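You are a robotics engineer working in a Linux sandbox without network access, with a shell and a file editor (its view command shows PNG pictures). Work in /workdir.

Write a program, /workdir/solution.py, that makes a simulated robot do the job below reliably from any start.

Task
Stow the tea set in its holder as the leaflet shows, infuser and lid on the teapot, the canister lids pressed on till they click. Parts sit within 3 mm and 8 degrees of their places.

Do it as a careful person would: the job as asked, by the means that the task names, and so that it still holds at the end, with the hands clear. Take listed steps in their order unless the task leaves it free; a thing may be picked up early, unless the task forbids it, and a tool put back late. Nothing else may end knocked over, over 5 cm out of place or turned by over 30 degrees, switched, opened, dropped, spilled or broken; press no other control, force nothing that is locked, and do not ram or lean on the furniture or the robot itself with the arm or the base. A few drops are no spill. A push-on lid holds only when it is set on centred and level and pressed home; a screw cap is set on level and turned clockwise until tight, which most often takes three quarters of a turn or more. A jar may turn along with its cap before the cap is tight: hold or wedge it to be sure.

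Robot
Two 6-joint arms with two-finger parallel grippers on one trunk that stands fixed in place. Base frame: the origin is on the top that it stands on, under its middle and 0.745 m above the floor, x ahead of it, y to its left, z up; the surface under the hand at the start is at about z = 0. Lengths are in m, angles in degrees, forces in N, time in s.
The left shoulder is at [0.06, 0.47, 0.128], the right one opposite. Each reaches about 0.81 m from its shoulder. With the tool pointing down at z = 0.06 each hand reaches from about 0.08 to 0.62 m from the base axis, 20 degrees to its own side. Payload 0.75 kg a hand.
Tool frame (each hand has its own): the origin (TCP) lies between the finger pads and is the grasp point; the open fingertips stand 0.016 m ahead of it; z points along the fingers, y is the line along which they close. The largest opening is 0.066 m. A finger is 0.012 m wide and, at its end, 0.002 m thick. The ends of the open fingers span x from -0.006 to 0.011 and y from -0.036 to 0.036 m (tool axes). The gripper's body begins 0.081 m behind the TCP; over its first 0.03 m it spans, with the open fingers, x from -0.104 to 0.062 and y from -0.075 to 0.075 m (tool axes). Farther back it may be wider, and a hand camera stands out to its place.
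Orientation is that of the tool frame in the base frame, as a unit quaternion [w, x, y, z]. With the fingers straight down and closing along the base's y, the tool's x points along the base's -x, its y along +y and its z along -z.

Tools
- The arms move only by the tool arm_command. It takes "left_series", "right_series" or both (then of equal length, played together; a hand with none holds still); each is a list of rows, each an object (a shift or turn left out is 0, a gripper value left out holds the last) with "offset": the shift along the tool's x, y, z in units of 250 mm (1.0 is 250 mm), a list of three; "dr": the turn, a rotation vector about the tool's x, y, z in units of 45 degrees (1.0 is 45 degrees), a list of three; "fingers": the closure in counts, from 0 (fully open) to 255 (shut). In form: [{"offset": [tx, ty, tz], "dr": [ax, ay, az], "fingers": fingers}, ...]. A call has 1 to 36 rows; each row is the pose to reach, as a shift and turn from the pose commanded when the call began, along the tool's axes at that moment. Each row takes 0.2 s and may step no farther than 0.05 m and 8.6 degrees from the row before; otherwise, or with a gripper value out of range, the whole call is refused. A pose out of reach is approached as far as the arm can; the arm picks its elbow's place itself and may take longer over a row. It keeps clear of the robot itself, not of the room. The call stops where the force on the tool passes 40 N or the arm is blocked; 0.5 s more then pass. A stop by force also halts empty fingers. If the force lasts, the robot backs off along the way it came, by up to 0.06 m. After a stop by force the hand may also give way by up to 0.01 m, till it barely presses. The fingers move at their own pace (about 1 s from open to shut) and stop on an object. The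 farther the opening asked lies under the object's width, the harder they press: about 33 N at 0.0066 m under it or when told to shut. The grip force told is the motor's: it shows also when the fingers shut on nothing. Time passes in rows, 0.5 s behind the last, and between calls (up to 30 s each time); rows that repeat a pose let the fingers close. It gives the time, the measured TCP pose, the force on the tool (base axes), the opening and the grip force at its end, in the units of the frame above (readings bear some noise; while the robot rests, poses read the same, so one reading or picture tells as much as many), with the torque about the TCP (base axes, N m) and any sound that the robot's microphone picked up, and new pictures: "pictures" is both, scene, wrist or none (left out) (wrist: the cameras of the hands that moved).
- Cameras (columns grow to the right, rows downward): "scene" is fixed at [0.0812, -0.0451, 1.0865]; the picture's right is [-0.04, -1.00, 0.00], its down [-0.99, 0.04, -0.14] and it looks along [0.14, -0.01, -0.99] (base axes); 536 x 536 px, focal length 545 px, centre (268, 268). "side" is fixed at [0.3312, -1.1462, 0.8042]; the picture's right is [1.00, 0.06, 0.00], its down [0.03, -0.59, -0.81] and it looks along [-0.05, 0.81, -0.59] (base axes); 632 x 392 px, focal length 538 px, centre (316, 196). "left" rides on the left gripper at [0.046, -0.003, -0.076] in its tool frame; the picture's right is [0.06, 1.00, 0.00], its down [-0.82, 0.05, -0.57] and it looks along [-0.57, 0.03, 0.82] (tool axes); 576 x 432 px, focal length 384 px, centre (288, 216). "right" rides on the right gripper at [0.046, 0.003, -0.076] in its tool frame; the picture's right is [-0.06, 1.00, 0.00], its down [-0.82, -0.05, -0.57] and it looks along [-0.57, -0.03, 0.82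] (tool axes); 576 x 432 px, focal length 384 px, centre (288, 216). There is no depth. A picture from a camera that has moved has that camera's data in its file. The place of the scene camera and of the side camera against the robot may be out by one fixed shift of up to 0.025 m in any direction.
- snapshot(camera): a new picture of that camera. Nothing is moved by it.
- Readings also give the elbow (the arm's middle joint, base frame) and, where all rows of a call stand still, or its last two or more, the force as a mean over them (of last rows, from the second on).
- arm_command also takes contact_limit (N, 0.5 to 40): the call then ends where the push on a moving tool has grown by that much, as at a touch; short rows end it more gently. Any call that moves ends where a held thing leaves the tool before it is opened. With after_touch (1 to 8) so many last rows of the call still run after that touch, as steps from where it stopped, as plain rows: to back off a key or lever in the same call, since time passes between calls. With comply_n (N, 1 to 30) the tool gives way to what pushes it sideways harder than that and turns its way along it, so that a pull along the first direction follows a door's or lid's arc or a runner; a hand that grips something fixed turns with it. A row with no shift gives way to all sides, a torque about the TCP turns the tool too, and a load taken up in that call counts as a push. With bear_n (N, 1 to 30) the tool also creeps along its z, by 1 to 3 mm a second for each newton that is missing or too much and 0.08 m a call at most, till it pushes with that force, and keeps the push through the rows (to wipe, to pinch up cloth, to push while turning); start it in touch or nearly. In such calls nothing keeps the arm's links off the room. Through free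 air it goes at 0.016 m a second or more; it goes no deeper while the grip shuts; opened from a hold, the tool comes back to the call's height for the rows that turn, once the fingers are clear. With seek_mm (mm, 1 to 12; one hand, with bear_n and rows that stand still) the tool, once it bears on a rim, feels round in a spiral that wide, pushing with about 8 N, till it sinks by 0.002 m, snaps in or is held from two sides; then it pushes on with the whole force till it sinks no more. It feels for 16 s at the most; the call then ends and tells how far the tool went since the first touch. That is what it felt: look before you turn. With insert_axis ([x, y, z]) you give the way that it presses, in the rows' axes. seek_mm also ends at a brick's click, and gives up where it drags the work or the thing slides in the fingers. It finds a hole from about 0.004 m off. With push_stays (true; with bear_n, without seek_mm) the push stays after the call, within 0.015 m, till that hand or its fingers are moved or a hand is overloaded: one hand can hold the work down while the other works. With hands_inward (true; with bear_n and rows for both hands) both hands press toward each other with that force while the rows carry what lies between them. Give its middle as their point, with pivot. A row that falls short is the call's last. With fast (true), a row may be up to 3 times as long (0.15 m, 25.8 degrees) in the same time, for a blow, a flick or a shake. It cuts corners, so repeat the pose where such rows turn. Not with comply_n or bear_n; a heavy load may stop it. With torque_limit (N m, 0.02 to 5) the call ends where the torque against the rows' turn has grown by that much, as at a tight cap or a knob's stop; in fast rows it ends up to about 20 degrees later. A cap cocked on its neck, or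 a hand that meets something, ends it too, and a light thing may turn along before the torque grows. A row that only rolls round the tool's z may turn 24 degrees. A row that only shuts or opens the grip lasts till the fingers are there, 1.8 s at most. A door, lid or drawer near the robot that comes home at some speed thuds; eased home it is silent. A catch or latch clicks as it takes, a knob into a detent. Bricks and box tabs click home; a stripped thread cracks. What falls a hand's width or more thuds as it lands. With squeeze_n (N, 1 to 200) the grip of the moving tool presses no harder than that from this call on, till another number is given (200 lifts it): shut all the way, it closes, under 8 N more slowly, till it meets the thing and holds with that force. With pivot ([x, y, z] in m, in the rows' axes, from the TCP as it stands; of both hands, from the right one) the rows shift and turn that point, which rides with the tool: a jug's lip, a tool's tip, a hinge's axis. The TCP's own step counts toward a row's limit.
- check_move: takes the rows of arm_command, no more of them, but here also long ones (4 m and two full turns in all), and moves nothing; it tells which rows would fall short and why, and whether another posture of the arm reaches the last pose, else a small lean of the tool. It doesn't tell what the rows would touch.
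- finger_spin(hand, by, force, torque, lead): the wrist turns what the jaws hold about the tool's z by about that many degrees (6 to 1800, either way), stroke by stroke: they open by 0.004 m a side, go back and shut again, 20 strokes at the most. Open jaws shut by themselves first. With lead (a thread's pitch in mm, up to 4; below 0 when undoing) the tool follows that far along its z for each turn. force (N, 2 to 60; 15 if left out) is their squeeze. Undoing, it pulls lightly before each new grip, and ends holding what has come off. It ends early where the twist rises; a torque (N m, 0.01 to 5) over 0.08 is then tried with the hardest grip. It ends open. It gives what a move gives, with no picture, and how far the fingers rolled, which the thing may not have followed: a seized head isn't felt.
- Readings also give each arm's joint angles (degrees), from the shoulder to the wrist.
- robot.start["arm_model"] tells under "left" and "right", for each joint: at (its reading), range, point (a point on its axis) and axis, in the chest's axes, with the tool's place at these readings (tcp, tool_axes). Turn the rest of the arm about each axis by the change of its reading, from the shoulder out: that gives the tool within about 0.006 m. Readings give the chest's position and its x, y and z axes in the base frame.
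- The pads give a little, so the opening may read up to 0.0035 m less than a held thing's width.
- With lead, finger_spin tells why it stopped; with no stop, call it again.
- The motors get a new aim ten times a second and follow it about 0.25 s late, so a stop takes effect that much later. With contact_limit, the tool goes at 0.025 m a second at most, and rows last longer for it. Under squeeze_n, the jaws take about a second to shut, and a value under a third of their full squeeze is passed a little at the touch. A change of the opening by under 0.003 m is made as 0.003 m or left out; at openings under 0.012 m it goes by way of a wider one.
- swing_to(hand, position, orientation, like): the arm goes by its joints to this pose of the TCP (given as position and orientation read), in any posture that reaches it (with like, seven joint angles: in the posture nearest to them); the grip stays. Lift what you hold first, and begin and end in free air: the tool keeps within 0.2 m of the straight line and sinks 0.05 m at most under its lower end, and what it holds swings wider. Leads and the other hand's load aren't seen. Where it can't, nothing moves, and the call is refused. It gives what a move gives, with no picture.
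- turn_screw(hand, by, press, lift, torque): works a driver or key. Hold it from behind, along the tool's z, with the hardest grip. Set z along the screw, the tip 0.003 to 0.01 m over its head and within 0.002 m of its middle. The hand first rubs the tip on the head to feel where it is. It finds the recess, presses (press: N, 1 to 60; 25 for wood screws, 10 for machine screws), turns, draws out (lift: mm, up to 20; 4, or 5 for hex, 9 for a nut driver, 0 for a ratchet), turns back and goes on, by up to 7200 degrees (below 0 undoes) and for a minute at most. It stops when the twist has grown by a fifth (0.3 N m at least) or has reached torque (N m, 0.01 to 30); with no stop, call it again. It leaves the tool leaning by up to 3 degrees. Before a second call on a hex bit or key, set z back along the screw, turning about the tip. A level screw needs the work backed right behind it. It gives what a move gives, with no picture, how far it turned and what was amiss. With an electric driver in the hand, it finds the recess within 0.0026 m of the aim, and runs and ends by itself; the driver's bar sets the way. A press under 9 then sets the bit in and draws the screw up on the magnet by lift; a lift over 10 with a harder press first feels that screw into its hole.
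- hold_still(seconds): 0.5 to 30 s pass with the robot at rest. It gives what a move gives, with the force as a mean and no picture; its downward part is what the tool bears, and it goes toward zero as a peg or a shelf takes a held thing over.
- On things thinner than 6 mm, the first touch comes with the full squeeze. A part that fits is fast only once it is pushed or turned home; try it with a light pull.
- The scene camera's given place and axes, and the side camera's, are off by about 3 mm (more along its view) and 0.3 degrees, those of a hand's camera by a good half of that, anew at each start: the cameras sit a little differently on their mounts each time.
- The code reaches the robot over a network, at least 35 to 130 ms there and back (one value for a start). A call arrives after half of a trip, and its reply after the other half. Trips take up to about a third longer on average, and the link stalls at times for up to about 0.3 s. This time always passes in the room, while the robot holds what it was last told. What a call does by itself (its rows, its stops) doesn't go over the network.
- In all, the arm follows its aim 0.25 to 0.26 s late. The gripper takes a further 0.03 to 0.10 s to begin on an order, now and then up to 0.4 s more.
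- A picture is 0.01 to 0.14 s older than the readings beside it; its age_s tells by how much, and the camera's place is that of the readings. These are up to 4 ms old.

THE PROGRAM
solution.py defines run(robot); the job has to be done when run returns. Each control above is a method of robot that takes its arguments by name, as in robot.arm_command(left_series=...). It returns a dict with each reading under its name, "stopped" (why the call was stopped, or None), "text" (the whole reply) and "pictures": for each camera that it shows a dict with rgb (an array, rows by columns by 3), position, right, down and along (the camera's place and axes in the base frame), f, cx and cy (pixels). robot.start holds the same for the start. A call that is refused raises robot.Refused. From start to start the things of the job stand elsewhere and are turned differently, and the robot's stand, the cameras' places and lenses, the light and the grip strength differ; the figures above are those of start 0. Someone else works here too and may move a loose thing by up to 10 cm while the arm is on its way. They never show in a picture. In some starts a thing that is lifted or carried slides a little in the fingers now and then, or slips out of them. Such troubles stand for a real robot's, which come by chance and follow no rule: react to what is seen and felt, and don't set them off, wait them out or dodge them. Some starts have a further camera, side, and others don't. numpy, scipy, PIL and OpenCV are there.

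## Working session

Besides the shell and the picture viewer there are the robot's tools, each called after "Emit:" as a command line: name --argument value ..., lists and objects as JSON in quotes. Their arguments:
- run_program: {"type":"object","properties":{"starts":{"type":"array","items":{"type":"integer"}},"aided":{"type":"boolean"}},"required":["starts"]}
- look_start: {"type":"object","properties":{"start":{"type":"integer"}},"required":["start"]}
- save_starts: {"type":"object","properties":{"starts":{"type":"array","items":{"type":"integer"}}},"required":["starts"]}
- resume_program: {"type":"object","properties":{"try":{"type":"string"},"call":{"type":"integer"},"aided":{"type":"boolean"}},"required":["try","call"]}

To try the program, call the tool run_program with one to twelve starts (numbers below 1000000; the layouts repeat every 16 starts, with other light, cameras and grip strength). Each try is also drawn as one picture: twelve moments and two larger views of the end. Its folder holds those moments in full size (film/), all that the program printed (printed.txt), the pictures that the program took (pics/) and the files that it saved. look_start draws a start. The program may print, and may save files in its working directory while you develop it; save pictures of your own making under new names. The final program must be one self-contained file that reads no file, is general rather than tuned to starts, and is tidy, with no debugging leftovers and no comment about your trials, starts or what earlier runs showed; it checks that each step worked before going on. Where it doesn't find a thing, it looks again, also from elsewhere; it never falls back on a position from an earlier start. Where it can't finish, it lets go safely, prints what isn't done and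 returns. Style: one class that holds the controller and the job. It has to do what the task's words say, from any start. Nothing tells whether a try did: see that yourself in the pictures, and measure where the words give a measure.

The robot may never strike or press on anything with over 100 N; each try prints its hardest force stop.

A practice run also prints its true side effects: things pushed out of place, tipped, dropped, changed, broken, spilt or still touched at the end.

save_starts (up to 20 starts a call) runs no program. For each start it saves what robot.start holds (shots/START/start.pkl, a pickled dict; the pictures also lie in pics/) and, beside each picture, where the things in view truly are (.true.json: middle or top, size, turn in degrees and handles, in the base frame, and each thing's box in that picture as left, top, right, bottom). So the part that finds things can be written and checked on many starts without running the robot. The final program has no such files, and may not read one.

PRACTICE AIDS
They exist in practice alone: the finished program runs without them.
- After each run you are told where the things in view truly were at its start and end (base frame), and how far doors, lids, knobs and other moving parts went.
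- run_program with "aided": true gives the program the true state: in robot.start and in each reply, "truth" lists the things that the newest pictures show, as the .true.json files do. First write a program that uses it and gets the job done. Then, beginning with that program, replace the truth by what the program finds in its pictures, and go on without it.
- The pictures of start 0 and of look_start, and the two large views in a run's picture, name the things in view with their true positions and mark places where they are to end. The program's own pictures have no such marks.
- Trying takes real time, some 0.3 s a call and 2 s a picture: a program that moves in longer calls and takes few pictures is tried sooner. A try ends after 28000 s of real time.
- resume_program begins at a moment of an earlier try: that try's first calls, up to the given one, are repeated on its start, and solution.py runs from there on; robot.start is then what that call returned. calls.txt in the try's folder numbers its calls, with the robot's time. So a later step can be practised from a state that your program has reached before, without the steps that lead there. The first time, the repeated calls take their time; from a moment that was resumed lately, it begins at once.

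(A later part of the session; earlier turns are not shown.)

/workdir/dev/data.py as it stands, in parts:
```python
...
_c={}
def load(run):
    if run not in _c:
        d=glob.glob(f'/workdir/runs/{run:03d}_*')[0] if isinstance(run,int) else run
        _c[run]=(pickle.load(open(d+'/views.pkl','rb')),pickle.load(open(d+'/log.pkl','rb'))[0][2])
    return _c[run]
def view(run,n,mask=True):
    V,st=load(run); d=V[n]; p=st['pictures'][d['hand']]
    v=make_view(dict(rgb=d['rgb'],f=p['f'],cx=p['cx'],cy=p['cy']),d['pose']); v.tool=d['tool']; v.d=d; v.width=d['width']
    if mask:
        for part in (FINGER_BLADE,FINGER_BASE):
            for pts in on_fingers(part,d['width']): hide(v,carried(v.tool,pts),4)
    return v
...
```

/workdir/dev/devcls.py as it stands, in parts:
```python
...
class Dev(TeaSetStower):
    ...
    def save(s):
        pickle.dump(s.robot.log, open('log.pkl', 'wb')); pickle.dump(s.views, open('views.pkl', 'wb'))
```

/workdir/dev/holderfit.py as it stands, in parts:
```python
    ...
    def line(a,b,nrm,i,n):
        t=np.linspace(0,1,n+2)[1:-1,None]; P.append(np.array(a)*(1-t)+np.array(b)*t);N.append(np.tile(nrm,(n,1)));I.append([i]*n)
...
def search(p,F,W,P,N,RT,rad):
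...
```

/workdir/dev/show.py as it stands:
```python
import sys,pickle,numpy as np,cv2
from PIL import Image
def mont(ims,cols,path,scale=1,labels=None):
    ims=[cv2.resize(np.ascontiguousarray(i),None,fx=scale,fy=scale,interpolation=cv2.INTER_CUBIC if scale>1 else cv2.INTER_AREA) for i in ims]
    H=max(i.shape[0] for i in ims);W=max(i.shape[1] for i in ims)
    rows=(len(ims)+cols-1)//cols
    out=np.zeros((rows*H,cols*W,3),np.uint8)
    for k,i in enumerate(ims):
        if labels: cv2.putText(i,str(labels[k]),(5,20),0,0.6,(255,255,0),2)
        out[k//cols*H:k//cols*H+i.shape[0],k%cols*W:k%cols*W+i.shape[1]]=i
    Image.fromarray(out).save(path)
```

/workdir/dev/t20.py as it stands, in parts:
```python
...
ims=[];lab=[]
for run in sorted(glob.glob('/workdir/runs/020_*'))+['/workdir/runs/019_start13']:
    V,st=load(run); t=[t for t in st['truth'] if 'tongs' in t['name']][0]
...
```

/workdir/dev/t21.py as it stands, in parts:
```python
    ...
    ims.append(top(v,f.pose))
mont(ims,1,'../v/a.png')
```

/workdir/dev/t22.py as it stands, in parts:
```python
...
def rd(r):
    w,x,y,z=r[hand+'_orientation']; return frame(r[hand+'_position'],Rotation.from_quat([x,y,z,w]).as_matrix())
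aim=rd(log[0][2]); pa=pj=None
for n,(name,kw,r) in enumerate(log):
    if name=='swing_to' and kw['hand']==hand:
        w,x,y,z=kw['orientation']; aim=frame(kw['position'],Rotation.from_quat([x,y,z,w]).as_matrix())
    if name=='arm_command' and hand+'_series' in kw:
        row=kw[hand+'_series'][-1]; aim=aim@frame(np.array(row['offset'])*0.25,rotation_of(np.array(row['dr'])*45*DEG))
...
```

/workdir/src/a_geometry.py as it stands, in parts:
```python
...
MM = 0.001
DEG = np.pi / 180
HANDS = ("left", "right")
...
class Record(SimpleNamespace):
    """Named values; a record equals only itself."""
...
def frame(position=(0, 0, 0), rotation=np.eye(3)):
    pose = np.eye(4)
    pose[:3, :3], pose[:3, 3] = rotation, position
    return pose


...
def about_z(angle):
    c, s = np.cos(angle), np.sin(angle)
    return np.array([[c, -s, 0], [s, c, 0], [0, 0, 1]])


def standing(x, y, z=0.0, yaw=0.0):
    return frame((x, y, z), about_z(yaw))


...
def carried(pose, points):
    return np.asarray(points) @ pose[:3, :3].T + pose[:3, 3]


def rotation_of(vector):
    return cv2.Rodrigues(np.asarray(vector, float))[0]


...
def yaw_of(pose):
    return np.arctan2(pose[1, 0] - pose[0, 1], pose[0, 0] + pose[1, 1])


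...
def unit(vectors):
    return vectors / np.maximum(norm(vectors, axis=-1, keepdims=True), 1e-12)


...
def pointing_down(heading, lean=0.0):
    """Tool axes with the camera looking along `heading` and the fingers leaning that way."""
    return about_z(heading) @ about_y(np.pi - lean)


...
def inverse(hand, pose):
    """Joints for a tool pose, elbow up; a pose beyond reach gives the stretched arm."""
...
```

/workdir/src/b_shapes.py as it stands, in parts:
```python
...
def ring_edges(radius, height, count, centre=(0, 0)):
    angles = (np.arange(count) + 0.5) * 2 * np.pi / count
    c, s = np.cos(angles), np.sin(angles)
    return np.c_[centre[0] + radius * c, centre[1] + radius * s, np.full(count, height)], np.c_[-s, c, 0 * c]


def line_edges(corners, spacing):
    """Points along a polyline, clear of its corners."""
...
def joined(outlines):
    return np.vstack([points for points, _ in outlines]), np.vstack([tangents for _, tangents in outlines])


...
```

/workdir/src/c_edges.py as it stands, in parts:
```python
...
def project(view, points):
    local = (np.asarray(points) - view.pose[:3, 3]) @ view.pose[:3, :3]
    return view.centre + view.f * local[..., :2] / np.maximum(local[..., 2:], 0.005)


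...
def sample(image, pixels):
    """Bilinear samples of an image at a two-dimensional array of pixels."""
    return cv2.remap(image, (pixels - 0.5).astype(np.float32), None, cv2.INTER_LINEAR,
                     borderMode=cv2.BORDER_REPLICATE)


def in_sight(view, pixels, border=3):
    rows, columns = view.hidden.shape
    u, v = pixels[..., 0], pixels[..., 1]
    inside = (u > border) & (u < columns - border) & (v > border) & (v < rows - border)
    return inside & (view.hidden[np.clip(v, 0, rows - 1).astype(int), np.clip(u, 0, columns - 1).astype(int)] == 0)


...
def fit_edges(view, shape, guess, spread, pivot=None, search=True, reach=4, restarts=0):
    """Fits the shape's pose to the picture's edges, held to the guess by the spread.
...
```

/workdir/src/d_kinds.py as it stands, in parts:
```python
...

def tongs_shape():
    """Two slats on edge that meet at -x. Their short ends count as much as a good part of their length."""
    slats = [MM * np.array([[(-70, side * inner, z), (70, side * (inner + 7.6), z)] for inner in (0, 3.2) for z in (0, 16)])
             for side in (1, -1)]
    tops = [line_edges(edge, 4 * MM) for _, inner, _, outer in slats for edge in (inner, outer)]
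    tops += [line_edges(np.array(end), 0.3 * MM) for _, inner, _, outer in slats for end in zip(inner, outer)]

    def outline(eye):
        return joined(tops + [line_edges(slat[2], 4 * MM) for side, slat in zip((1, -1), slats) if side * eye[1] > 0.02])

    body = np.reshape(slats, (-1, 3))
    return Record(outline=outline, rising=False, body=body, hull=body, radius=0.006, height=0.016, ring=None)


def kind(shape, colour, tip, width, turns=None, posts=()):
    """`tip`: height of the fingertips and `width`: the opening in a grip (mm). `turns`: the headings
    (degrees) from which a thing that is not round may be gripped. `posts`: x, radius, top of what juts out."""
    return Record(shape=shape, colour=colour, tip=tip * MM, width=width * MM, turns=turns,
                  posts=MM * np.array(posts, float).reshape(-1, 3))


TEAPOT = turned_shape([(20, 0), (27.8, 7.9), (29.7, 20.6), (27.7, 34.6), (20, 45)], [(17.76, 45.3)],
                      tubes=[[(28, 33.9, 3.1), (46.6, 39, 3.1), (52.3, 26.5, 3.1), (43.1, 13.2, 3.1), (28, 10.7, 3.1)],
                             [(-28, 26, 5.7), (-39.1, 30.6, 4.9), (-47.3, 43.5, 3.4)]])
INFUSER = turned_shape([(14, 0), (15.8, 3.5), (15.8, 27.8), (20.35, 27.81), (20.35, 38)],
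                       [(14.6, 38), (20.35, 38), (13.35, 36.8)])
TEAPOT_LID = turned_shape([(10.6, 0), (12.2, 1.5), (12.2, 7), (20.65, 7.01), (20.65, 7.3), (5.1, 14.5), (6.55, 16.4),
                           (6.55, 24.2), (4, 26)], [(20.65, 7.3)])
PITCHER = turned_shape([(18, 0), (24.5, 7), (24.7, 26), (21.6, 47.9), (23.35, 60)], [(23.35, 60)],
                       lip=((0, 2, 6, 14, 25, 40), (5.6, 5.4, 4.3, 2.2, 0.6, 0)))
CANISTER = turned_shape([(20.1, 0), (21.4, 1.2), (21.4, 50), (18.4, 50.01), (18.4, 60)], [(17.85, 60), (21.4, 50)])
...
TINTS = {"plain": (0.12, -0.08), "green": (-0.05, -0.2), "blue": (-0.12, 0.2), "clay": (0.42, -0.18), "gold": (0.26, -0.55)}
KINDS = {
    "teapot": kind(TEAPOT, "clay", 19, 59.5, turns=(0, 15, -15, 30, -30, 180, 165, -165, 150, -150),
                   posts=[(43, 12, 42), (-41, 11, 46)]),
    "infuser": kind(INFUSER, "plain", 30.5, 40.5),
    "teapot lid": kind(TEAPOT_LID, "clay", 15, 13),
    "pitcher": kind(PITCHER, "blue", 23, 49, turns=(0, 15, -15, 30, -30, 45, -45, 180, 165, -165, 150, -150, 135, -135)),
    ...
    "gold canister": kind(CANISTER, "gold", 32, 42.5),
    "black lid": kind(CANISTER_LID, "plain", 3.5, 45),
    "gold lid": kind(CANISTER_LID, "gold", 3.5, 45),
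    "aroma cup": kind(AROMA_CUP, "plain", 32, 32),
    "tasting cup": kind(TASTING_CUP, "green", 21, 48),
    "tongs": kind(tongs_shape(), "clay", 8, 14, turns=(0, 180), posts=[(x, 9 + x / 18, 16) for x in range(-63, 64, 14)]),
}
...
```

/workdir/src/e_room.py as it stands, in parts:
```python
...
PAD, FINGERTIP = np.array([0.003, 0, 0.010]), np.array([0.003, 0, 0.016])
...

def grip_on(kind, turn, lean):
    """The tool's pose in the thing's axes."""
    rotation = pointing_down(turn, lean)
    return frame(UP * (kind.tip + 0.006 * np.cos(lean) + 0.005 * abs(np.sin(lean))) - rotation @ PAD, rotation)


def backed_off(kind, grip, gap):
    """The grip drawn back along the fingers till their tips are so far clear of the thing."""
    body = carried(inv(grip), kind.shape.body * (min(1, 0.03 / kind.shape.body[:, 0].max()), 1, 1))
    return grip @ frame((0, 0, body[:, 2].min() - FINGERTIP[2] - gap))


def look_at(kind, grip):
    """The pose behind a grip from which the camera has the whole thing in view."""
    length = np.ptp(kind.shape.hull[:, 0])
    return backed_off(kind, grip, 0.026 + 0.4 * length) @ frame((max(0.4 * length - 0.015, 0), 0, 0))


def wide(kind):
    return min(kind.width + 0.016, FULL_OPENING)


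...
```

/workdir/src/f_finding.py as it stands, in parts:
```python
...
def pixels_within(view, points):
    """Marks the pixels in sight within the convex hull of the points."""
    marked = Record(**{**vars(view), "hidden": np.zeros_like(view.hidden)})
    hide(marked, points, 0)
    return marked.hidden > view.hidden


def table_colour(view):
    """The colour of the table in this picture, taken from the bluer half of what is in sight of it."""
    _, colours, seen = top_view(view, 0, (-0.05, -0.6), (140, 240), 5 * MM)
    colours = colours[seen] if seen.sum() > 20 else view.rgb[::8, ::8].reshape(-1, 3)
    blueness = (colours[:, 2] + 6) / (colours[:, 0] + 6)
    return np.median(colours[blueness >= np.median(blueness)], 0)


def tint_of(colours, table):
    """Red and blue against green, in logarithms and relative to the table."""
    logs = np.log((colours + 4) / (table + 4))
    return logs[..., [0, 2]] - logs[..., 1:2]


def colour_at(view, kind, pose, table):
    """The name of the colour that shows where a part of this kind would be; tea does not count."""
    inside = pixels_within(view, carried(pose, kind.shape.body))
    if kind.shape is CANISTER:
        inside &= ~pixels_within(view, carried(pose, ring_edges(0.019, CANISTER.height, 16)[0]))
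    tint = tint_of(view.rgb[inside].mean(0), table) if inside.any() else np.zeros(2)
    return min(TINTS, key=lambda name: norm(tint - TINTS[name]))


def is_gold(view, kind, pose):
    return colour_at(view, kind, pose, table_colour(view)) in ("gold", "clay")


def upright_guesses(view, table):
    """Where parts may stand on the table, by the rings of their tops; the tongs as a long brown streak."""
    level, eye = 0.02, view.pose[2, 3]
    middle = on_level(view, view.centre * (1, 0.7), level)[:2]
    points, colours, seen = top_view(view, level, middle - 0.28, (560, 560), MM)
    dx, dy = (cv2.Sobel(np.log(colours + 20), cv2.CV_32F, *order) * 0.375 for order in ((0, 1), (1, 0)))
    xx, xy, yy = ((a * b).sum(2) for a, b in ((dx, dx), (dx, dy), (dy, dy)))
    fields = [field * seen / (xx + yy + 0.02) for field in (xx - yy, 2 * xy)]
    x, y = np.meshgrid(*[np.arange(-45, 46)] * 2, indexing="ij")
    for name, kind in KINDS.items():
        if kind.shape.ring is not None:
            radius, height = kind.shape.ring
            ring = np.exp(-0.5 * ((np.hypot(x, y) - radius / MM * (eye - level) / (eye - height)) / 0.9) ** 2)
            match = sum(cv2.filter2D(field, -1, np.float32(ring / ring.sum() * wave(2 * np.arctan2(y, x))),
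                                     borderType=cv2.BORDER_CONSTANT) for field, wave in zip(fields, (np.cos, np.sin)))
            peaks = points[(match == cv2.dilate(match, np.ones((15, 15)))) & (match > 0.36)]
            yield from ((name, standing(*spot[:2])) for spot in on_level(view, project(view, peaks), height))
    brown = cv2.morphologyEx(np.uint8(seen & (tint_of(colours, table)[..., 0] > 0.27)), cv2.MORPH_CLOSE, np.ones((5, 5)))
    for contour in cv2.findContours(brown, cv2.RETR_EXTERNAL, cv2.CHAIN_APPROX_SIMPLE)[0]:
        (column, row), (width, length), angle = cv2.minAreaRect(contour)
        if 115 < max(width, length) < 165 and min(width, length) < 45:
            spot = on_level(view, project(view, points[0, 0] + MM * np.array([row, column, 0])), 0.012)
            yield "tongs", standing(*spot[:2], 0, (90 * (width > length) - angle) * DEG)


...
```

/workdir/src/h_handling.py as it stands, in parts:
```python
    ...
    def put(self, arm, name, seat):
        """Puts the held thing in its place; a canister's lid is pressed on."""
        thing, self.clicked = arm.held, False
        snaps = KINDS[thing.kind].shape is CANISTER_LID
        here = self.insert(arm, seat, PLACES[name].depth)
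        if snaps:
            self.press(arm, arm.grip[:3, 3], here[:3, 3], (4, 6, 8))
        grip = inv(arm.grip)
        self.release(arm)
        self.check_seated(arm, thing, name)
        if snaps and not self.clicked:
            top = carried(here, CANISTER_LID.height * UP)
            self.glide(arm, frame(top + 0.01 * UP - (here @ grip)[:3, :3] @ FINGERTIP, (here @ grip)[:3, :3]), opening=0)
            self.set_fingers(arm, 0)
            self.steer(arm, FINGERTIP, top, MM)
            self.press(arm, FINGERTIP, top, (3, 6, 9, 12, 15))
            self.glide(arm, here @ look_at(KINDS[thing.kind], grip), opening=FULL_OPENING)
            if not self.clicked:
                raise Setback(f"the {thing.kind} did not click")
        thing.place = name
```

```bash
cd /workdir/dev; cat > t23.py <<'E'
from data import *
import sys,glob
np.set_printoptions(linewidth=200,suppress=True,precision=2)
rows=[]
for run in sorted(glob.glob('/workdir/runs/020_*')):
  log=pickle.load(open(run+'/log.pkl','rb'))
  for hand in HANDS:
    def rd(r):
        w,x,y,z=r[hand+'_orientation']; return frame(r[hand+'_position'],Rotation.from_quat([x,y,z,w]).as_matrix())
    aim=rd(log[0][2]); pa=pj=None; prev=0
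    for n,(name,kw,r) in enumerate(log):
        if name=='swing_to' and kw['hand']==hand:
            w,x,y,z=kw['orientation']; aim=frame(kw['position'],Rotation.from_quat([x,y,z,w]).as_matrix())
        if name=='arm_command' and hand+'_series' in kw:
            S=kw[hand+'_series']; row=S[-1]; aim=aim@frame(np.array(row['offset'])*0.25,rotation_of(np.array(row['dr'])*45*DEG))
            ja,j=inverse(hand,aim)/DEG,inverse(hand,rd(r))/DEG
            if pa is not None and len(S)==2 and abs((ja-pa)[3])>0.05 and abs(np.delete(ja-pa,3)).max()<0.3:
                rows.append((int(run[-1])*2+HANDS.index(hand),(pa-pj)[3],(ja-pa)[3],(j-pj)[3],(ja-j)[3]))
            pa,pj=ja,j
R=np.array(rows); print(len(R))
im=np.full((800,1500,3),255,np.uint8)
for k in range(12):
    ox,oy=(k%4)*375+187,(k//4)*266+133
    cv2.line(im,(ox-180,oy),(ox+180,oy),(180,180,180)); cv2.line(im,(ox,oy-130),(ox,oy+130),(180,180,180)); cv2.line(im,(ox-130,oy+130),(ox+130,oy-130),(200,200,255))
    for t in (-1,-.5,.5,1): cv2.line(im,(int(ox+t*120),oy-4),(int(ox+t*120),oy+4),(0,0,0))
    for _,e,da,dj,e1 in R[R[:,0]==k]:
        cv2.circle(im,(int(ox+(e+da)*120),int(oy-dj*120)),3,(255,0,0) if e*da>0 else (0,0,255),-1)
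    cv2.putText(im,f'{k//2} {HANDS[k%2]}',(ox-180,oy-110),0,0.6,(0,0,0))
from PIL import Image; Image.fromarray(im).save('../v/a.png')
E
python t23.py
```

```text
509
```

View /workdir/v/a.png

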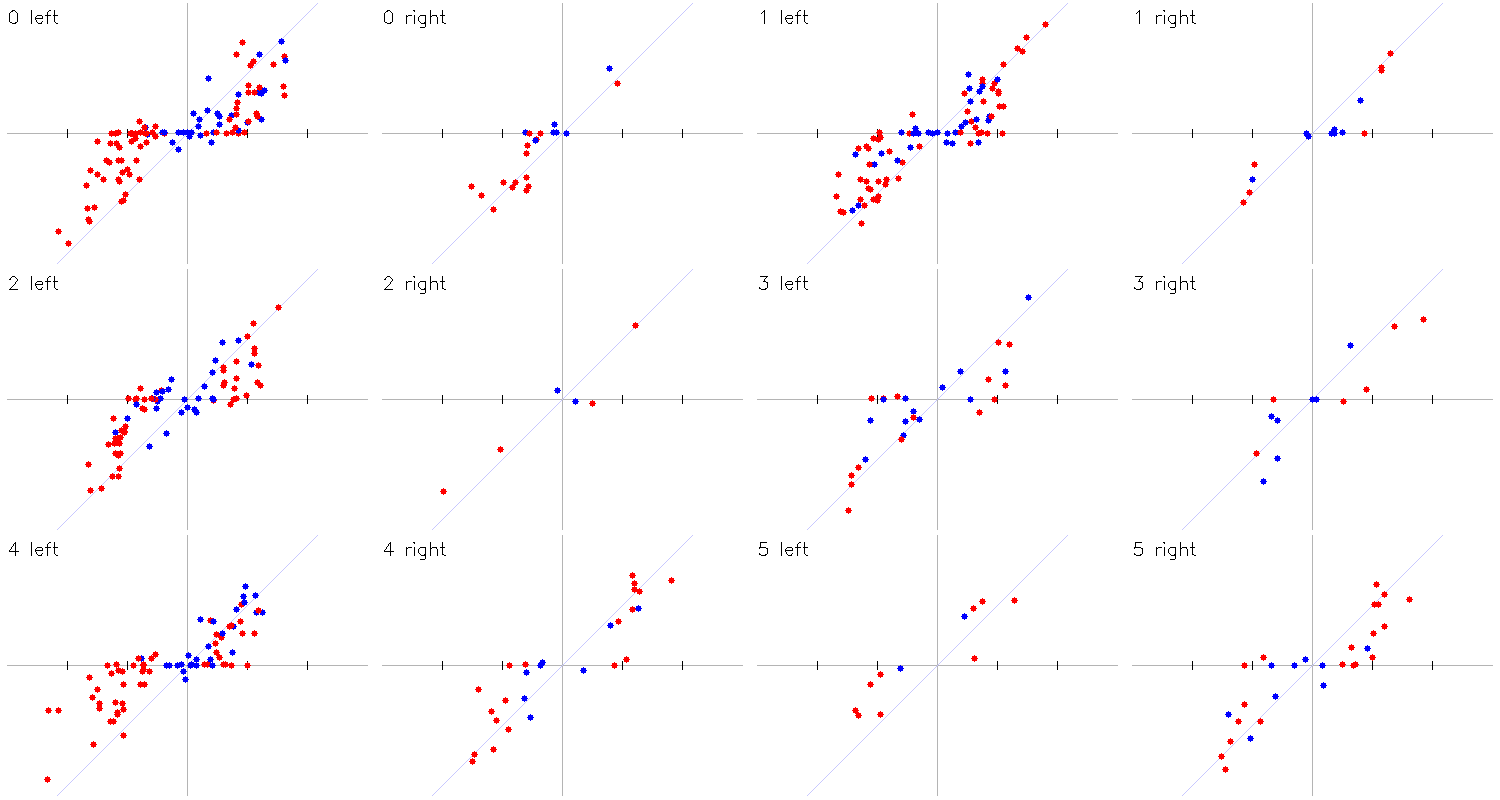

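```bash
cd /workdir/dev; cat > t24.py <<'E'
from data import *
import sys,glob
np.set_printoptions(linewidth=200,suppress=True,precision=2)
def ring_colour(v,pose,r,h):
    pts=carried(pose,ring_edges(r,h,60)[0]); eye=carried(inv(pose),v.pose[:3,3])
    loc=ring_edges(r,h,60)[0]; ok=(unit(loc[:,:2])@unit(eye[:2])>0.2)
    px=project(v,pts); ok&=in_sight(v,px)
    if ok.sum()<5: return None
    return sample(v.rgb,px[ok][None])[0]
out=[]
for run in sorted(glob.glob('/workdir/runs/020_*')+glob.glob('/workdir/runs/019_*')):
    V,st=load(run); T={t['name'].split()[0]:np.array(t['centre']) for t in st['truth'] if 'canister' in t['name']}
    for n,d in V.items():
        if d['held'] or n<35: continue
        for k,pose,place in d['things']:
            if 'canister' in k and not place or k in('black lid','gold lid') and not place:
                v=view(run,n); sh=KINDS[k].shape
                if in_sight(v,project(v,carried(pose,sh.hull))).mean()<0.85: continue
                f=fit_edges(v,sh,pose,(3,3,1,.3,.3,0),restarts=2)
                if f.support<0.6: continue
                table=table_colour(v)
                if 'canister' in k:
                    name=min(T,key=lambda c:norm(T[c][:2]-pose[:2,3]))
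                    if norm(T[name][:2]-pose[:2,3])>0.02: name=k.split()[0]+'?'
                    c=ring_colour(v,f.pose,0.0199,0.05)
                    if c is None: continue
                    inside=pixels_within(v,carried(f.pose,sh.body))&~pixels_within(v,carried(f.pose,ring_edges(0.019,0.06,16)[0]))
                    out.append(('can',name,run[-2:],n,*tint_of(c.mean(0),table),*tint_of(v.rgb[inside].mean(0),table),np.log(c.mean()/table.mean()),norm(v.pose[:3,3]-pose[:3,3])))
                else:
                    inside=pixels_within(v,carried(f.pose,sh.body)); c=v.rgb[inside].mean(0)
                    out.append(('lid',k.split()[0],run[-2:],n,*tint_of(c,table),*tint_of(c,table),np.log(c.mean()/table.mean()),norm(v.pose[:3,3]-pose[:3,3])))
    _c.clear() if '_c' in globals() else None
im=np.full((600,1500,3),255,np.uint8)
for o in out:
    col=(220,160,0) if o[1].startswith('gold') else (0,0,0)
    for panel,(a,b) in enumerate(((o[4],o[5]),(o[6],o[7]))):
        if o[0]=='lid':
            if panel: continue
            panel=2
        cv2.circle(im,(int(panel*500+150+a*400),int(120-b*400)),4 if o[9]<0.25 else 2,col,-1)
for p in range(3):
    cv2.line(im,(p*500+150,0),(p*500+150,600),(180,180,180)); cv2.line(im,(p*500,120),(p*500+480,120),(180,180,180))
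    for name,t in TINTS.items(): cv2.putText(im,'+'+name,(int(p*500+145+t[0]*400),int(124-t[1]*400)),0,0.45,(0,0,255))
from PIL import Image; Image.fromarray(im).save('../v/a.png'); print(len(out))
E
python t24.py
```

```text
208
```

View /workdir/v/a.png

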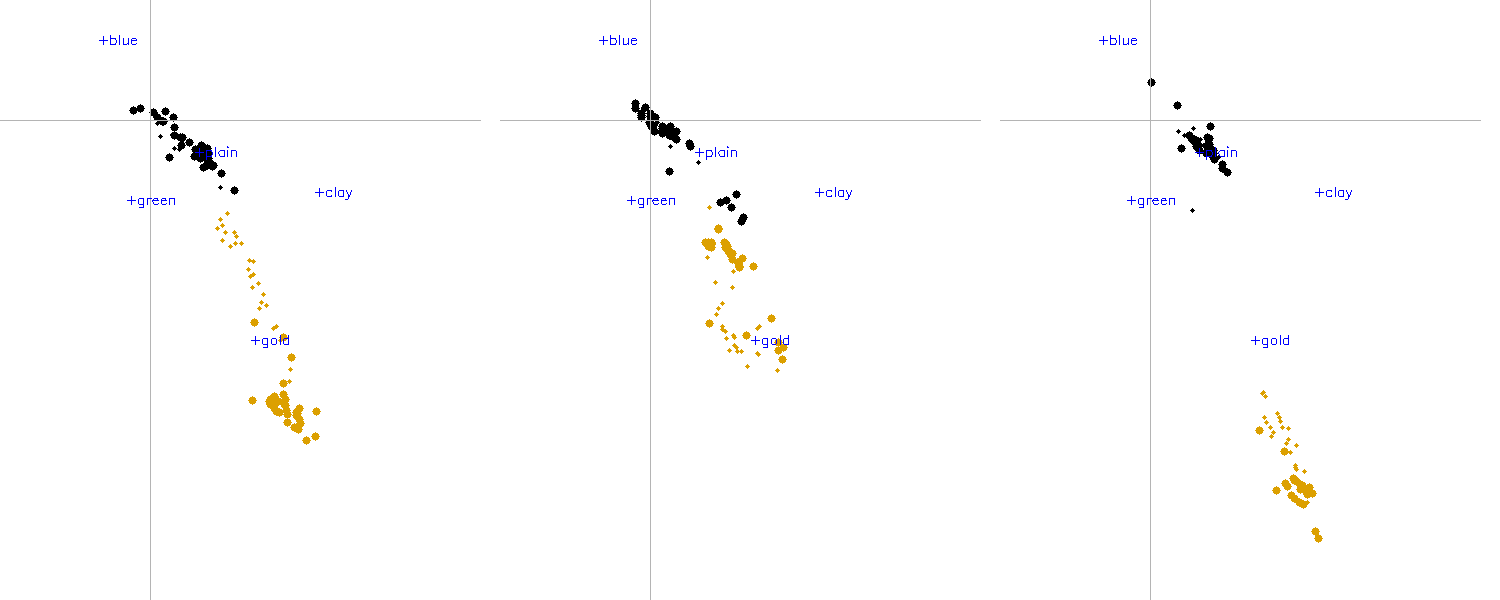

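```bash
cd /workdir/runs; cat > ../dev/seated.py <<'E'
import sys,re,glob,numpy as np,collections
np.set_printoptions(linewidth=200,suppress=True,precision=1)
D=collections.defaultdict(list)
for pat in sys.argv[1:]:
  for f in glob.glob(f'/workdir/runs/{pat}*/dbg.txt'):
    for l in open(f):
        m=re.search(r'SEATED ([a-z ]+?) ?\d? \[(.*)\] tilt (.*)',l)
        if m: v=np.array(m[2].split(),float); D[m[1]].append([np.hypot(v[0],v[1]),v[2],float(m[3]),v[5]])
for k,v in D.items():
    v=np.array(v); print('%-16s'%k,len(v),'xy max %.1f'%v[:,0].max(),'z %.1f..%.1f mean %.1f'%(v[:,1].min(),v[:,1].max(),v[:,1].mean()),'tilt max %.1f'%v[:,2].max(),'yaw',v[:,3] if k in('teapot','pitcher','tongs') else '')
E
python ../dev/seated.py 019 020; grep -h -A3 "PLAN pitcher" 020*/dbg.txt | grep thing; grep -h "gripped pitcher" 020*/dbg.txt; cat ../dev/fitshape.py | head -50
```

```text
teapot           7 xy max 1.5 z 0.4..1.1 mean 0.8 tilt max 0.3 yaw [ 0.4 -0.6 -0.1 -0.9 -0.2 -0.7 -0.1]
infuser          7 xy max 1.7 z -0.2..1.1 mean 0.4 tilt max 0.8 yaw 
teapot lid       7 xy max 2.4 z -0.7..0.4 mean -0.3 tilt max 2.3 yaw 
pitcher          8 xy max 1.7 z -3.0..0.9 mean -0.2 tilt max 2.7 yaw [-0.3  0.1 -0.1 -1.3 -0.3 -0.3  0.6 -3.5]
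black canister   7 xy max 1.3 z -0.6..-0.0 mean -0.3 tilt max 1.6 yaw 
gold canister    6 xy max 1.2 z 0.2..1.4 mean 0.5 tilt max 1.3 yaw 
black lid        7 xy max 1.6 z -0.6..1.6 mean 0.5 tilt max 2.8 yaw 
gold lid         6 xy max 1.9 z 0.1..0.8 mean 0.7 tilt max 0.7 yaw 
aroma cup        28 xy max 1.8 z 0.0..0.9 mean 0.4 tilt max 1.2 yaw 
tasting cup      28 xy max 1.8 z 0.2..0.9 mean 0.5 tilt max 0.7 yaw 
tongs            5 xy max 2.4 z 2.0..3.6 mean 2.7 tilt max 4.6 yaw [ 0.8 -0.6  0.1  0.5 -0.3]
 144  272.5 thing sup 0.78 n 102 [-1.81  0.8   0.99 -0.02  0.01  1.02] tilt 0.0
 146  274.9 thing sup 0.77 n 104 [-0.15 -0.05  0.11 -0.06  0.14 -0.04] tilt 0.2
 167  329.0 thing sup 0.81 n 127 [-0.11 -0.29  0.98  0.    0.01 -0.74] tilt 0.1
 169  331.5 thing sup 0.78 n 125 [-0.06  0.28 -0.03  0.01 -0.01 -0.08] tilt 0.1
 150  279.1 thing sup 0.72 n 119 [ 0.01 -0.48  0.72  0.04  0.06  1.36] tilt 0.0
 152  281.5 thing sup 0.71 n 120 [-0.22  0.41  0.03  0.06  0.06  0.09] tilt 0.1
 129  228.6 thing sup 0.70 n 124 [-1.53  1.74 -2.09 -0.21 -0.12  3.26] tilt 0.3
 131  230.8 thing sup 0.64 n 121 [-0.11 -0.25  0.49 -0.06  0.12 -0.12] tilt 0.3
 149  266.2 thing sup 0.74 n 131 [4.85 1.58 0.3  0.17 0.13 2.47] tilt 2.3
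 151  268.6 thing sup 0.69 n 122 [-0.84 -0.47  0.99 -0.41  0.36 -0.58] tilt 2.0
 126  228.8 thing sup 0.79 n 127 [ 0.06  0.55  0.2   0.03 -0.15 -0.29] tilt 0.2
 128  231.2 thing sup 0.81 n 125 [ 0.27  0.14  0.1   0.08  0.03 -0.02] tilt 0.2
 162  317.4 thing sup 0.81 n 127 [ 0.01 -0.3   0.62  0.12 -0.06 -0.  ] tilt 0.2
 164  319.7 thing sup 0.79 n 125 [ 0.04 -0.35 -0.07 -0.04  0.03  0.12] tilt 0.1
 149  280.9 gripped pitcher w 47.3 [ 0.96  0.98  1.54  0.13  0.23 -0.23]
 173  338.3 gripped pitcher w 45.8 [ 1.02 -1.6  -0.34 -0.38  0.08  0.42]
 155  287.1 gripped pitcher w 45.8 [-0.36  1.4   0.1  -0.22 -0.02 -0.36]
 134  236.4 gripped pitcher w 46.2 [ 0.2  -1.15  0.48  0.14 -0.09  0.4 ]
 154  274.1 gripped pitcher w 47.9 [ 0.57  2.79  1.76 -0.14  0.24  0.01]
 132  238.3 gripped pitcher w 46.1 [-0.4  -1.06  1.11  0.14  0.32 -0.28]
 167  325.4 gripped pitcher w 46.0 [ 0.61 -0.24  0.61  0.1   0.29 -0.54]
from data import *
from scipy.spatial import cKDTree
import sys
def gather(kind,runs):
    """(view,pose guess,group,prior)"""
    out=[]
    for run in runs:
        V,_=load(run); ns=sorted(V)
        for n in ns:
            d=V[n]
            if 'shown' in d:
                if d['shown'][0]!=kind: continue
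                v=view(run,n); P=d['shown'][1]; T=d['shown'][2]
                hd=V[max(m for m in ns if m<n and V[m]['held'])]
                for pts in on_fingers(FINGER_BLADE,hd['width']): hide(v,carried(T,pts),2)
                out.append((v,P,(run,n),'side'))
            elif d['held']==kind: v=view(run,n); out.append((v,v.tool@d['grip'],(run,n),'held'))
            elif not d['held']:
                for k,P,pl in d['things']:
                    if k==kind and not pl:
                        v=view(run,n); px=project(v,carried(P,[[0,0,0.0],[0,0,KINDS[k].shape.height]]))
                        if in_sight(v,px,25).all() and norm(P[:3,3]-v.pose[:3,3])<0.30: out.append((v,standing(*P[:2,3],0,yaw_of(P)),(run,n),'table'))
    return out
def fit(make,x0,sig,data,shift=0,turns=False,reaches=(7,6,5,4,3,3,2,2,2)):
    x=np.array(x0,float); x0=x.copy(); sig=np.array(sig,float); m=len(x)
    prior={'side':(3,3,3,1.5,1.5,2),'held':(2,2,2,2,2,2),'table':(3,3,0.5,0.2,0.2,3)}
    P=[];G=[]
    sh=make(x)
    for v,p,g,t in data:
        p=p if t=='table' else p@frame((0,0,shift*MM))
        s=prior[t] if turns else prior[t][:5]+(0,)
        f=fit_edges(v,sh,p,s,reach=5); P.append(p); G.append(f)
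    keep=[i for i,f in enumerate(G) if f.support>0.2 and f.seen>25]
    data=[data[i] for i in keep]; P=[P[i] for i in keep]
    S=np.array([np.maximum(np.r_[np.array(prior[t][:3])*MM,np.array(prior[t][3:])*DEG*(1,1,turns)],1e-7) for *_,t in data])
    tw=np.array([np.r_[(inv(p)@G[i].pose)[:3,3],vector_of((inv(p)@G[i].pose)[:3,:3])] for i,p in zip(keep,P)])
    for reach in reaches:
        sh=make(x); alt=[make(x+0.02*np.eye(m)[j]) for j in range(m)]
        A=[];b=[];w=[];idx=[]
        for k,(v,_,g,t) in enumerate(data):
            vv=Record(**{**vars(v),'pose':inv(P[k])@v.pose}); T=twisted(np.eye(4),tw[k],np.zeros(3))
            px,n,ch=outline_in(vv,sh,T,tw[k][:3]); s=in_sight(vv,px); px,n,ch=px[s],n[s],ch[s]
            off,cl=nearest_edges(vv,px,n,reach,False)
            J=np.zeros((len(px),m+6*len(data)))
            for j in range(m):
                q,qn,_=outline_in(vv,alt[j],T,tw[k][:3]); dist,i=cKDTree(np.c_[q,qn]).query(np.c_[px,n]); dd=((q[i]-px)*n).sum(1)/0.02
                J[:,j]=np.where(abs(dd)<15,dd,0)*sig[j]
            J[:,m+6*k:m+6*k+6]=np.einsum('nk,nkj->nj',n,ch)*S[k]
            A.append(J);b.append(off);w.append(cl);idx+= [k]*len(px)
        A=np.vstack(A);b=np.concatenate(b);w=np.concatenate(w);idx=np.array(idx); st=np.zeros(A.shape[1]); cur=np.r_[(x-x0)/sig,(tw/S).ravel()]
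```

```bash
cd /workdir/runs; sed -n '/PLAN tongs/,$p' 020_start1/dbg.txt | cut -c1-150 | head -22; tail -22 020_start4/dbg.txt | cut -c1-150
```

```text
 536  952.7 ===== PLAN tongs [153.14 -60.44   0.07] left effort 3.2 lean 0  cpu 81
 539  961.5 thing sup 0.69 n 155 [ 1.48 -1.81  0.07 -0.01 -0.05  0.29] tilt 0.1
 541  964.3 thing sup 0.61 n 122 [-0.03  0.11  0.01  0.01 -0.03 -1.15] tilt 0.1
 541  964.3 steer [1.27 1.01 0.26 0.   0.   0.  ]
 542  965.6 steer [ 1.91 -0.15 -0.09  0.    0.    0.  ]
 545  970.1 gripped tongs w 14.2 [-1.    1.39 -0.95 -0.48 -0.28  0.07]
 549  981.3 thing sup 0.65 n 118 [-0.28 -0.    1.49  0.12 -1.5   0.38] tilt 1.6
 549  981.3 holder sup 0.80 n 25 [ 0.09  0.24  0.13  0.02  0.   -0.02]
 551  983.3 thing sup 0.65 n 118 [-0.16  0.09  0.77  0.06 -0.87  0.08] tilt 1.0
 551  983.3 holder sup 0.76 n 24 [ 0.24  0.16  0.08  0.01  0.   -0.07]
 551  983.3 steer [ 0.54  2.53 14.39  0.    0.    0.  ]
 552  984.5 steer [ 0.65 -0.03 14.58  0.    0.    0.  ]
 553  987.3 lowered to 1.0 [ 0.65 -0.32  2.47 -0.43 -1.19  0.13] F [0.8, -0.2, 8.9] w 14.2
 554  988.5 lowered to -2.0 [ 0.89 -0.35  2.36 -0.51 -1.28  0.13] F [-0.6, 0.8, 11.2] w 14.2
 556  991.9 SETBACK the left arm cannot reach that far
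 557  993.9 ===== PLAN tongs [271.08  -9.11  26.44] left effort 2.5 lean 0  cpu 82
 559 1000.6 thing sup 0.74 n 150 [-7.07 -0.    1.12  1.58 -2.43  0.35] tilt 3.8
 561 1003.1 thing sup 0.66 n 122 [-1.54 -0.67  0.11 -0.28  0.26 -0.25] tilt 3.5
 561 1003.1 steer [ 0.56 -0.36  0.61  0.    0.    0.  ]
 564 1007.4 gripped tongs w 13.1 [ 0.4   0.37 -0.25  0.09 -0.23  0.01]
 567 1010.6 thing sup 0.61 n 118 [ 1.41  0.28 -1.27  1.32  1.1  -0.26] tilt 1.6
 567 1010.6 holder None
 943 1418.8 thing sup 0.67 n 116 [-0.25 -0.01  0.28  0.03  0.08  0.02] tilt 0.6
 943 1418.8 holder sup 0.73 n 29 [-0.39 -0.15  0.17 -0.01  0.01  0.02]
 943 1418.8 steer [-2.26  1.68  7.55  0.    0.    0.  ]
 944 1420.1 steer [-2.42  1.27  5.73  0.    0.    0.  ]
 945 1421.1 steer [-2.4   1.16  5.65  0.    0.    0.  ]
 946 1422.1 steer [-2.5   0.84  5.6   0.    0.    0.  ]
 947 1423.1 steer [-2.44  0.78  5.32  0.    0.    0.  ]
 948 1424.1 steer [-2.44  0.78  5.32  0.    0.    0.  ]
 950 1427.4 lowered to 1.0 [-2.17 -0.65  4.3  -1.59  1.08  0.68] F [-0.8, 6.7, 10.1] w 13.9
 951 1429.2 lowered to -2.0 [-1.6  -0.29  3.22 -1.67  1.15  0.67] F [-6.3, 17.4, 10.8] w 14.1
 952 1430.5 lowered to -2.0 [-0.8  -0.19  2.42 -1.67  1.15  0.67] F [-5.2, 15.1, 13.2] w 14.3
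 956 1435.7 holder sup 0.82 n 47 [-0.15 -0.3   0.16 -0.02 -0.01  0.09]
 956 1435.7 thing sup 0.72 n 184 [ 0.99  0.68  0.65  1.28  1.21 -0.46] tilt 2.4
 956 1435.7 SEATED tongs [ 0.04  0.28  3.03 -0.42  2.38  0.11] tilt 2.4
 956 1435.7 SETBACK the tongs does not sit right
 957 1437.2 ===== PLAN tongs [261.31 -39.45  27.03] left effort 1.8 lean 0  cpu 68
 959 1438.4 thing sup 0.76 n 154 [-5.53 -0.06  5.39 -0.06 -1.55 -0.12] tilt 1.0
 961 1441.0 thing sup 0.76 n 126 [ 1.29 -0.2  -1.54  0.33  1.22  0.09] tilt 2.1
 961 1441.0 steer [0.   1.57 2.44 0.   0.   0.  ]
 962 1442.2 steer [1.76 1.   3.32 0.   0.   0.  ]
 965 1446.5 gripped tongs w 0.0 [ 0.59  0.41 -0.79  0.14  0.46  0.02]
 967 1450.1 SETBACK the fingers missed the tongs
```

```bash
cd /workdir/dev; python - <<'E'
from data import *
log=pickle.load(open('/workdir/runs/020_start1/log.pkl','rb'))
for n in range(547,559): print(n,log[n][0],log[n][2].get('left_joint angles'),log[n][2].get('left_position'))
r=log[556][2]; w,x,y,z=r['left_orientation']; T=frame(r['left_position'],Rotation.from_quat([x,y,z,w]).as_matrix()); print(inverse('left',T)/DEG)
print(inverse('left',T@frame((0.041,0,-0.074)))/DEG)
print(log[0][2]['arm_model']['left'])
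E
```

```text
547 arm_command [65.9, 35.8, 0.0, 65.0, 2.0, 77.4, 155.2] [0.2677, -0.0119, 0.0811]
548 arm_command [65.9, 36.1, 0.0, 65.4, 2.0, 76.6, 155.2] [0.2682, -0.0126, 0.0762]
549 snapshot None None
550 arm_command [66.0, 37.9, 0.0, 64.7, 1.2, 76.7, 154.8] [0.2708, -0.0127, 0.0631]
551 snapshot None None
552 arm_command [66.0, 38.2, 0.0, 64.1, 1.8, 77.3, 154.7] [0.2688, -0.0139, 0.0633]
553 arm_command [66.0, 38.7, 0.0, 65.6, 1.9, 75.2, 154.6] [0.2682, -0.0138, 0.0512]
554 arm_command [66.0, 38.6, 0.0, 65.7, 1.9, 75.0, 154.6] [0.2682, -0.014, 0.0511]
555 arm_command [66.2, 38.7, 0.0, 66.2, 1.7, 74.5, 154.7] [0.2673, -0.0134, 0.0484]
556 arm_command [66.2, 38.6, 0.0, 62.8, 2.0, 78.5, 154.7] [0.2672, -0.016, 0.0667]
557 arm_command [66.1, 37.1, 0.0, 54.8, 2.0, 88.1, 154.7] [0.2674, -0.0157, 0.1212]
558 arm_command [63.6, 26.5, 0.0, 70.1, 3.0, 81.1, -27.4] [0.2706, 0.0234, 0.1365]
[ -66.18   38.52   62.84   -1.96   78.54 -154.83]
[ -67.68   53.42   20.65   -1.99  105.75 -157.25]
{'at': [54.53, 30.09, 0.0, 48.86, 0.1, 102.4, 54.02], 'range': [[-175.0, 175.0], [-104.0, 70.0], [0.0, 0.0], [2.0, 178.0], [-175.0, 175.0], [-105.0, 126.0], [-175.0, 175.0]], 'point': [[0.06, 0.47, -0.048], [0.06, 0.47, 0.0], [0.06, 0.47, 0.0], [0.1772, 0.3055, 0.2298], [0.2911, 0.1457, 0.2681], [0.348, 0.0657, 0.2873], [0.3464, 0.0676, 0.1825]], 'axis': [[0.0, 0.0, -1.0], [0.8145, 0.5802, 0.0], [0.0, 0.0, 0.0], [0.8145, 0.5802, 0.0], [-0.5695, 0.7994, -0.1917], [0.8147, 0.5799, -0.0017], [0.015, -0.0182, 0.9997]], 'slides': [False, False, False, False, False, False, False], 'tcp': [0.3451, 0.0694, 0.0876], 'tool_axes': [[-0.9999, 0.0085, 0.0144], [0.0087, 0.9998, 0.018], [-0.0142, 0.0181, -0.9997]]}
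```

```bash
cd /workdir; python - <<'E'
import json
for t in json.load(open('shots/0/pics/000_scene.true.json')) if False else []: pass
import glob
f=glob.glob('shots/0/**/*scene*.true.json',recursive=True)[0]
d=json.load(open(f)); d=d if isinstance(d,list) else d.get('things',d)
print([t for t in d if 'tongs' in t['name']])
p='src/d_kinds.py'; s=open(p).read()
a=s.index("def tongs_shape"); b=s.index("TEAPOT = turned")
s=s[:a]+'''def tongs_shape():
    """Two tapering slats on edge that meet at -x. Their short ends count as much as a good part of their length."""
    def edge(line, side, height):
        return line_edges(MM * np.array([(x, side * y, height) for x, y in line]), MM * (0.5 if line in ends else 4))

    outer, inner = [(-70, 3.65), (70, 10.85)], [(-42, 0.5), (70, 8.55)]
    ends = [(-70, 0), (-70, 3.3)], [(70, 8.7), (70, 10.7)]
    tops = [edge(line, side, 16) for line in (outer, inner, *ends) for side in (1, -1)]

    def outline(eye):
        return joined(tops + [edge(outer, side, 0) for side in (1, -1) if side * eye[1] > 0.02]
                      + [edge(end, side, 0) for end in ends for side in (1, -1) if eye[0] / MM / end[0][0] > 1.15])

    body = MM * np.array([(x, side * y, z) for x, y in np.linspace(*outer, 15) for side in (1, -1) for z in (0, 16)])
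    return Record(outline=outline, rising=False, body=body, hull=body, radius=0.006, height=0.016, ring=None)


def kind(shape, colour, tip, width, turns=None, posts=(), aft=0):
    """How a kind of part looks and is gripped (mm and degrees).

    `tip` is the height of the fingertips and `width` the opening in a grip. A part that is not round has
    `turns`, the headings from which it may be gripped, and `posts`: x, radius and top of what juts out.
    A long one is gripped `aft` of its middle, so that the camera looks down on its near end.
    """
    return Record(shape=shape, colour=colour, tip=tip * MM, width=width * MM, turns=turns, aft=aft * MM,
                  posts=MM * np.array(posts, float).reshape(-1, 3))


'''+s[b:]
s=s.replace('''kind(tongs_shape(), "clay", 8, 14, turns=(0, 180), posts=[(x, 9 + x / 18, 16) for x in range(-63, 64, 14)]),''','''kind(tongs_shape(), "clay", 8, 14.5, turns=(0, 180), aft=45,
                  posts=[(x, 9 + x / 18, 16) for x in range(-63, 64, 14)]),''')
open(p,'w').write(s)

p='src/e_room.py'; s=open(p).read()
a=s.index("def grip_on"); b=s.index("def wide")
s=s[:a]+'''def grip_on(kind, turn, lean):
    """The tool's pose in the thing's axes."""
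    rotation = pointing_down(turn, lean)
    pad = about_z(turn) @ (-kind.aft, 0, kind.tip + 0.006 * np.cos(lean) + 0.005 * abs(np.sin(lean)))
    return frame(pad - rotation @ PAD, rotation)


def backed_off(kind, grip, gap):
    """The grip drawn back along the fingers till their tips are so far clear of the thing."""
    near = kind.shape.body[abs(kind.shape.body[:, 0] - carried(grip, PAD)[0]) < 0.035]
    return grip @ frame((0, 0, carried(inv(grip), near)[:, 2].min() - FINGERTIP[2] - gap))


def look_at(kind, grip):
    """The pose behind a grip from which the camera has the whole thing in view."""
    length = np.ptp(kind.shape.hull[:, 0]) - kind.aft
    return backed_off(kind, grip, 0.026 + 0.4 * length) @ frame((max(0.4 * length - 0.015 - kind.aft / 4, 0), 0, 0))


'''+s[b:]
open(p,'w').write(s)

p='src/f_finding.py'; s=open(p).read()
a=s.index("def colour_at"); b=s.index("def upright_guesses")
s=s[:a]+'''def colour_at(view, kind, pose, table):
    """The name of the colour that shows where a part of this kind would be.

    A canister's tea does not count, and its shoulder counts as much as its side, which mirrors the table.
    """
    inside = pixels_within(view, carried(pose, kind.shape.body))
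    patches = [view.rgb[inside]]
    if kind.shape is CANISTER:
        shoulder = carried(pose, ring_edges(0.0199, 0.05, 60)[0])
        pixels = project(view, shoulder[np.argsort(norm(shoulder - view.pose[:3, 3], axis=1))[:26]])
        patches = [view.rgb[inside & ~pixels_within(view, carried(pose, ring_edges(0.019, CANISTER.height, 16)[0]))],
                   sample(view.rgb, pixels[None])[0][in_sight(view, pixels)]]
    tint = np.mean([tint_of(patch.mean(0), table) for patch in patches if len(patch)] or [np.zeros(2)], 0)
    return min(TINTS, key=lambda name: norm(tint - TINTS[name]))


def is_gold(view, kind, pose):
    return colour_at(view, kind, pose, table_colour(view)) in ("gold", "clay")


'''+s[b:]
open(p,'w').write(s)
E
cd dev; cat > t25.py <<'E'
from data import *
import glob
np.set_printoptions(linewidth=200,suppress=True,precision=2)
sh=KINDS['tongs'].shape
for _,eye,run,n,P in pickle.load(open('tongs_views.pkl','rb')):
    f=fit_edges(view(run,n),sh,P,(3,3,2,0.3,0.3,2),restarts=4); print(run[-7:],n,round(f.support,2),(inv(P)@f.pose)[:3,3]*1e3)
for run,ns in (('020_start0',(472,474,521,523,525)),('020_start4',(511,513,557,559,561)),('020_start1',(539,541))):
    for n in ns:
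        v=view('/workdir/runs/'+run,n); P=[p for k,p,_ in v.d['things'] if k=='tongs'][0]; P=standing(*P[:2,3],0,yaw_of(P))
        f=fit_edges(v,sh,P,(6,6,2,0.4,0.4,3),reach=5,restarts=12); print(run,n,round(f.support,2),(inv(P)@f.pose)[:3,3]*1e3)
E
python t25.py
```

```text
[{'name': 'pair of tea tongs', 'centre': [0.311, 0.314, 0.008], 'size': [0.14, 0.022, 0.016], 'yaw': -101.0, 'tilt': 0, 'foot_top_z': [0.0, 0.016], 'box': [102, 239, 120, 251]}]
_start0 50 0.95 [ 0.1   0.35 -0.36]
_start0 70 0.96 [ 0.02  0.48 -0.94]
_start1 45 0.82 [ 0.73  0.18 -0.48]
_start1 63 0.82 [ 0.57  0.24 -0.42]
_start1 76 0.86 [-0.14 -0.11 -0.1 ]
_start1 101 0.83 [ 0.78  0.15 -0.51]
_start2 52 0.95 [-0.06 -0.69 -1.25]
_start2 72 0.94 [ 1.17 -0.43 -0.84]
_start3 54 0.79 [ 0.38  0.42 -1.2 ]
_start4 41 0.91 [ 0.65  0.46 -0.77]
start13 43 0.81 [ 1.04 -0.39 -0.97]
start13 54 0.94 [-0.02 -0.14 -0.39]
020_start0 472 0.8 [-3.27  0.76  1.5 ]
020_start0 474 0.87 [0.95 0.71 0.56]
020_start0 521 0.85 [ 0.37 -0.24  0.4 ]
020_start0 523 0.81 [-1.21 -0.08  2.  ]
020_start0 525 0.84 [-0.09  0.92  1.43]
020_start4 511 0.87 [-2.29 -0.11  0.93]
020_start4 513 0.88 [ 0.05 -0.13  1.31]
020_start4 557 0.83 [ 1.03 -0.01  1.09]
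020_start4 559 0.89 [-0.75 -0.27  1.21]
020_start4 561 0.83 [1.3  0.02 0.57]
020_start1 539 0.87 [ 1.25 -1.63 -0.19]
020_start1 541 0.78 [-4.81  0.23  0.15]
```

```bash
cd /workdir/dev; sed -e 's/^R=np.array.*/R=np.array(rows)/' -e '/^im=np.full/,$d' -e "s/if pa is not None and len(S)==2/if n<470 and pa is not None and len(S)==2/" t23.py > t26.py; cat >> t26.py <<'E'
e0=R[:,1]+R[:,2]; s=np.sign(e0)
for lo,hi in ((0,.2),(.2,.3),(.3,.4),(.4,.5),(.5,.6),(.6,.8),(.8,2)):
    m=(abs(e0)>=lo)&(abs(e0)<hi); mv=m&(abs(R[:,3])>0.12)
    print(lo,hi,m.sum(),'moved',mv.sum(),'e1 %.2f +- %.2f'%((R[mv,4]*s[mv]).mean(),(R[mv,4]*s[mv]).std()),'pos %.2f neg %.2f'%(R[mv&(s>0),4].mean(),R[mv&(s<0),4].mean()))
E
python t26.py 2>/dev/null; cd ../runs; python - <<'E'
import glob,re,numpy as np
fin=[];cnt=[]
for f in glob.glob('020*/dbg.txt'):
    seq=[];name=''
    for l in open(f):
        if 'PLAN' in l: name=l.split('PLAN')[1][:6]
        if 'steer' in l: seq.append(float(l.split('[')[1].split()[1]))
        elif 'lowered' in l and seq:
            if 'tongs' not in name: fin.append(abs(seq[-1])); cnt.append(len(seq))
            seq=[]
        else: seq=[]
print(np.bincount(cnt), np.percentile(fin,[50,80,90,95,100]))
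E
```

```text
0 0.2 37 moved 4 e1 0.06 +- 0.12 pos 0.11 neg -0.01
0.2 0.3 34 moved 15 e1 -0.04 +- 0.11 pos -0.02 neg 0.05
0.3 0.4 29 moved 12 e1 0.00 +- 0.13 pos -0.06 neg -0.09
0.4 0.5 38 moved 25 e1 0.06 +- 0.15 pos 0.09 neg -0.02
0.5 0.6 46 moved 42 e1 0.11 +- 0.15 pos 0.08 neg -0.13
0.6 0.8 29 moved 29 e1 0.13 +- 0.17 pos 0.11 neg -0.15
0.8 2 9 moved 9 e1 0.20 +- 0.12 pos 0.22 neg -0.17
[ 0 26 26 17 11 11 12] [0.28  0.41  0.498 0.684 1.24 ]
```

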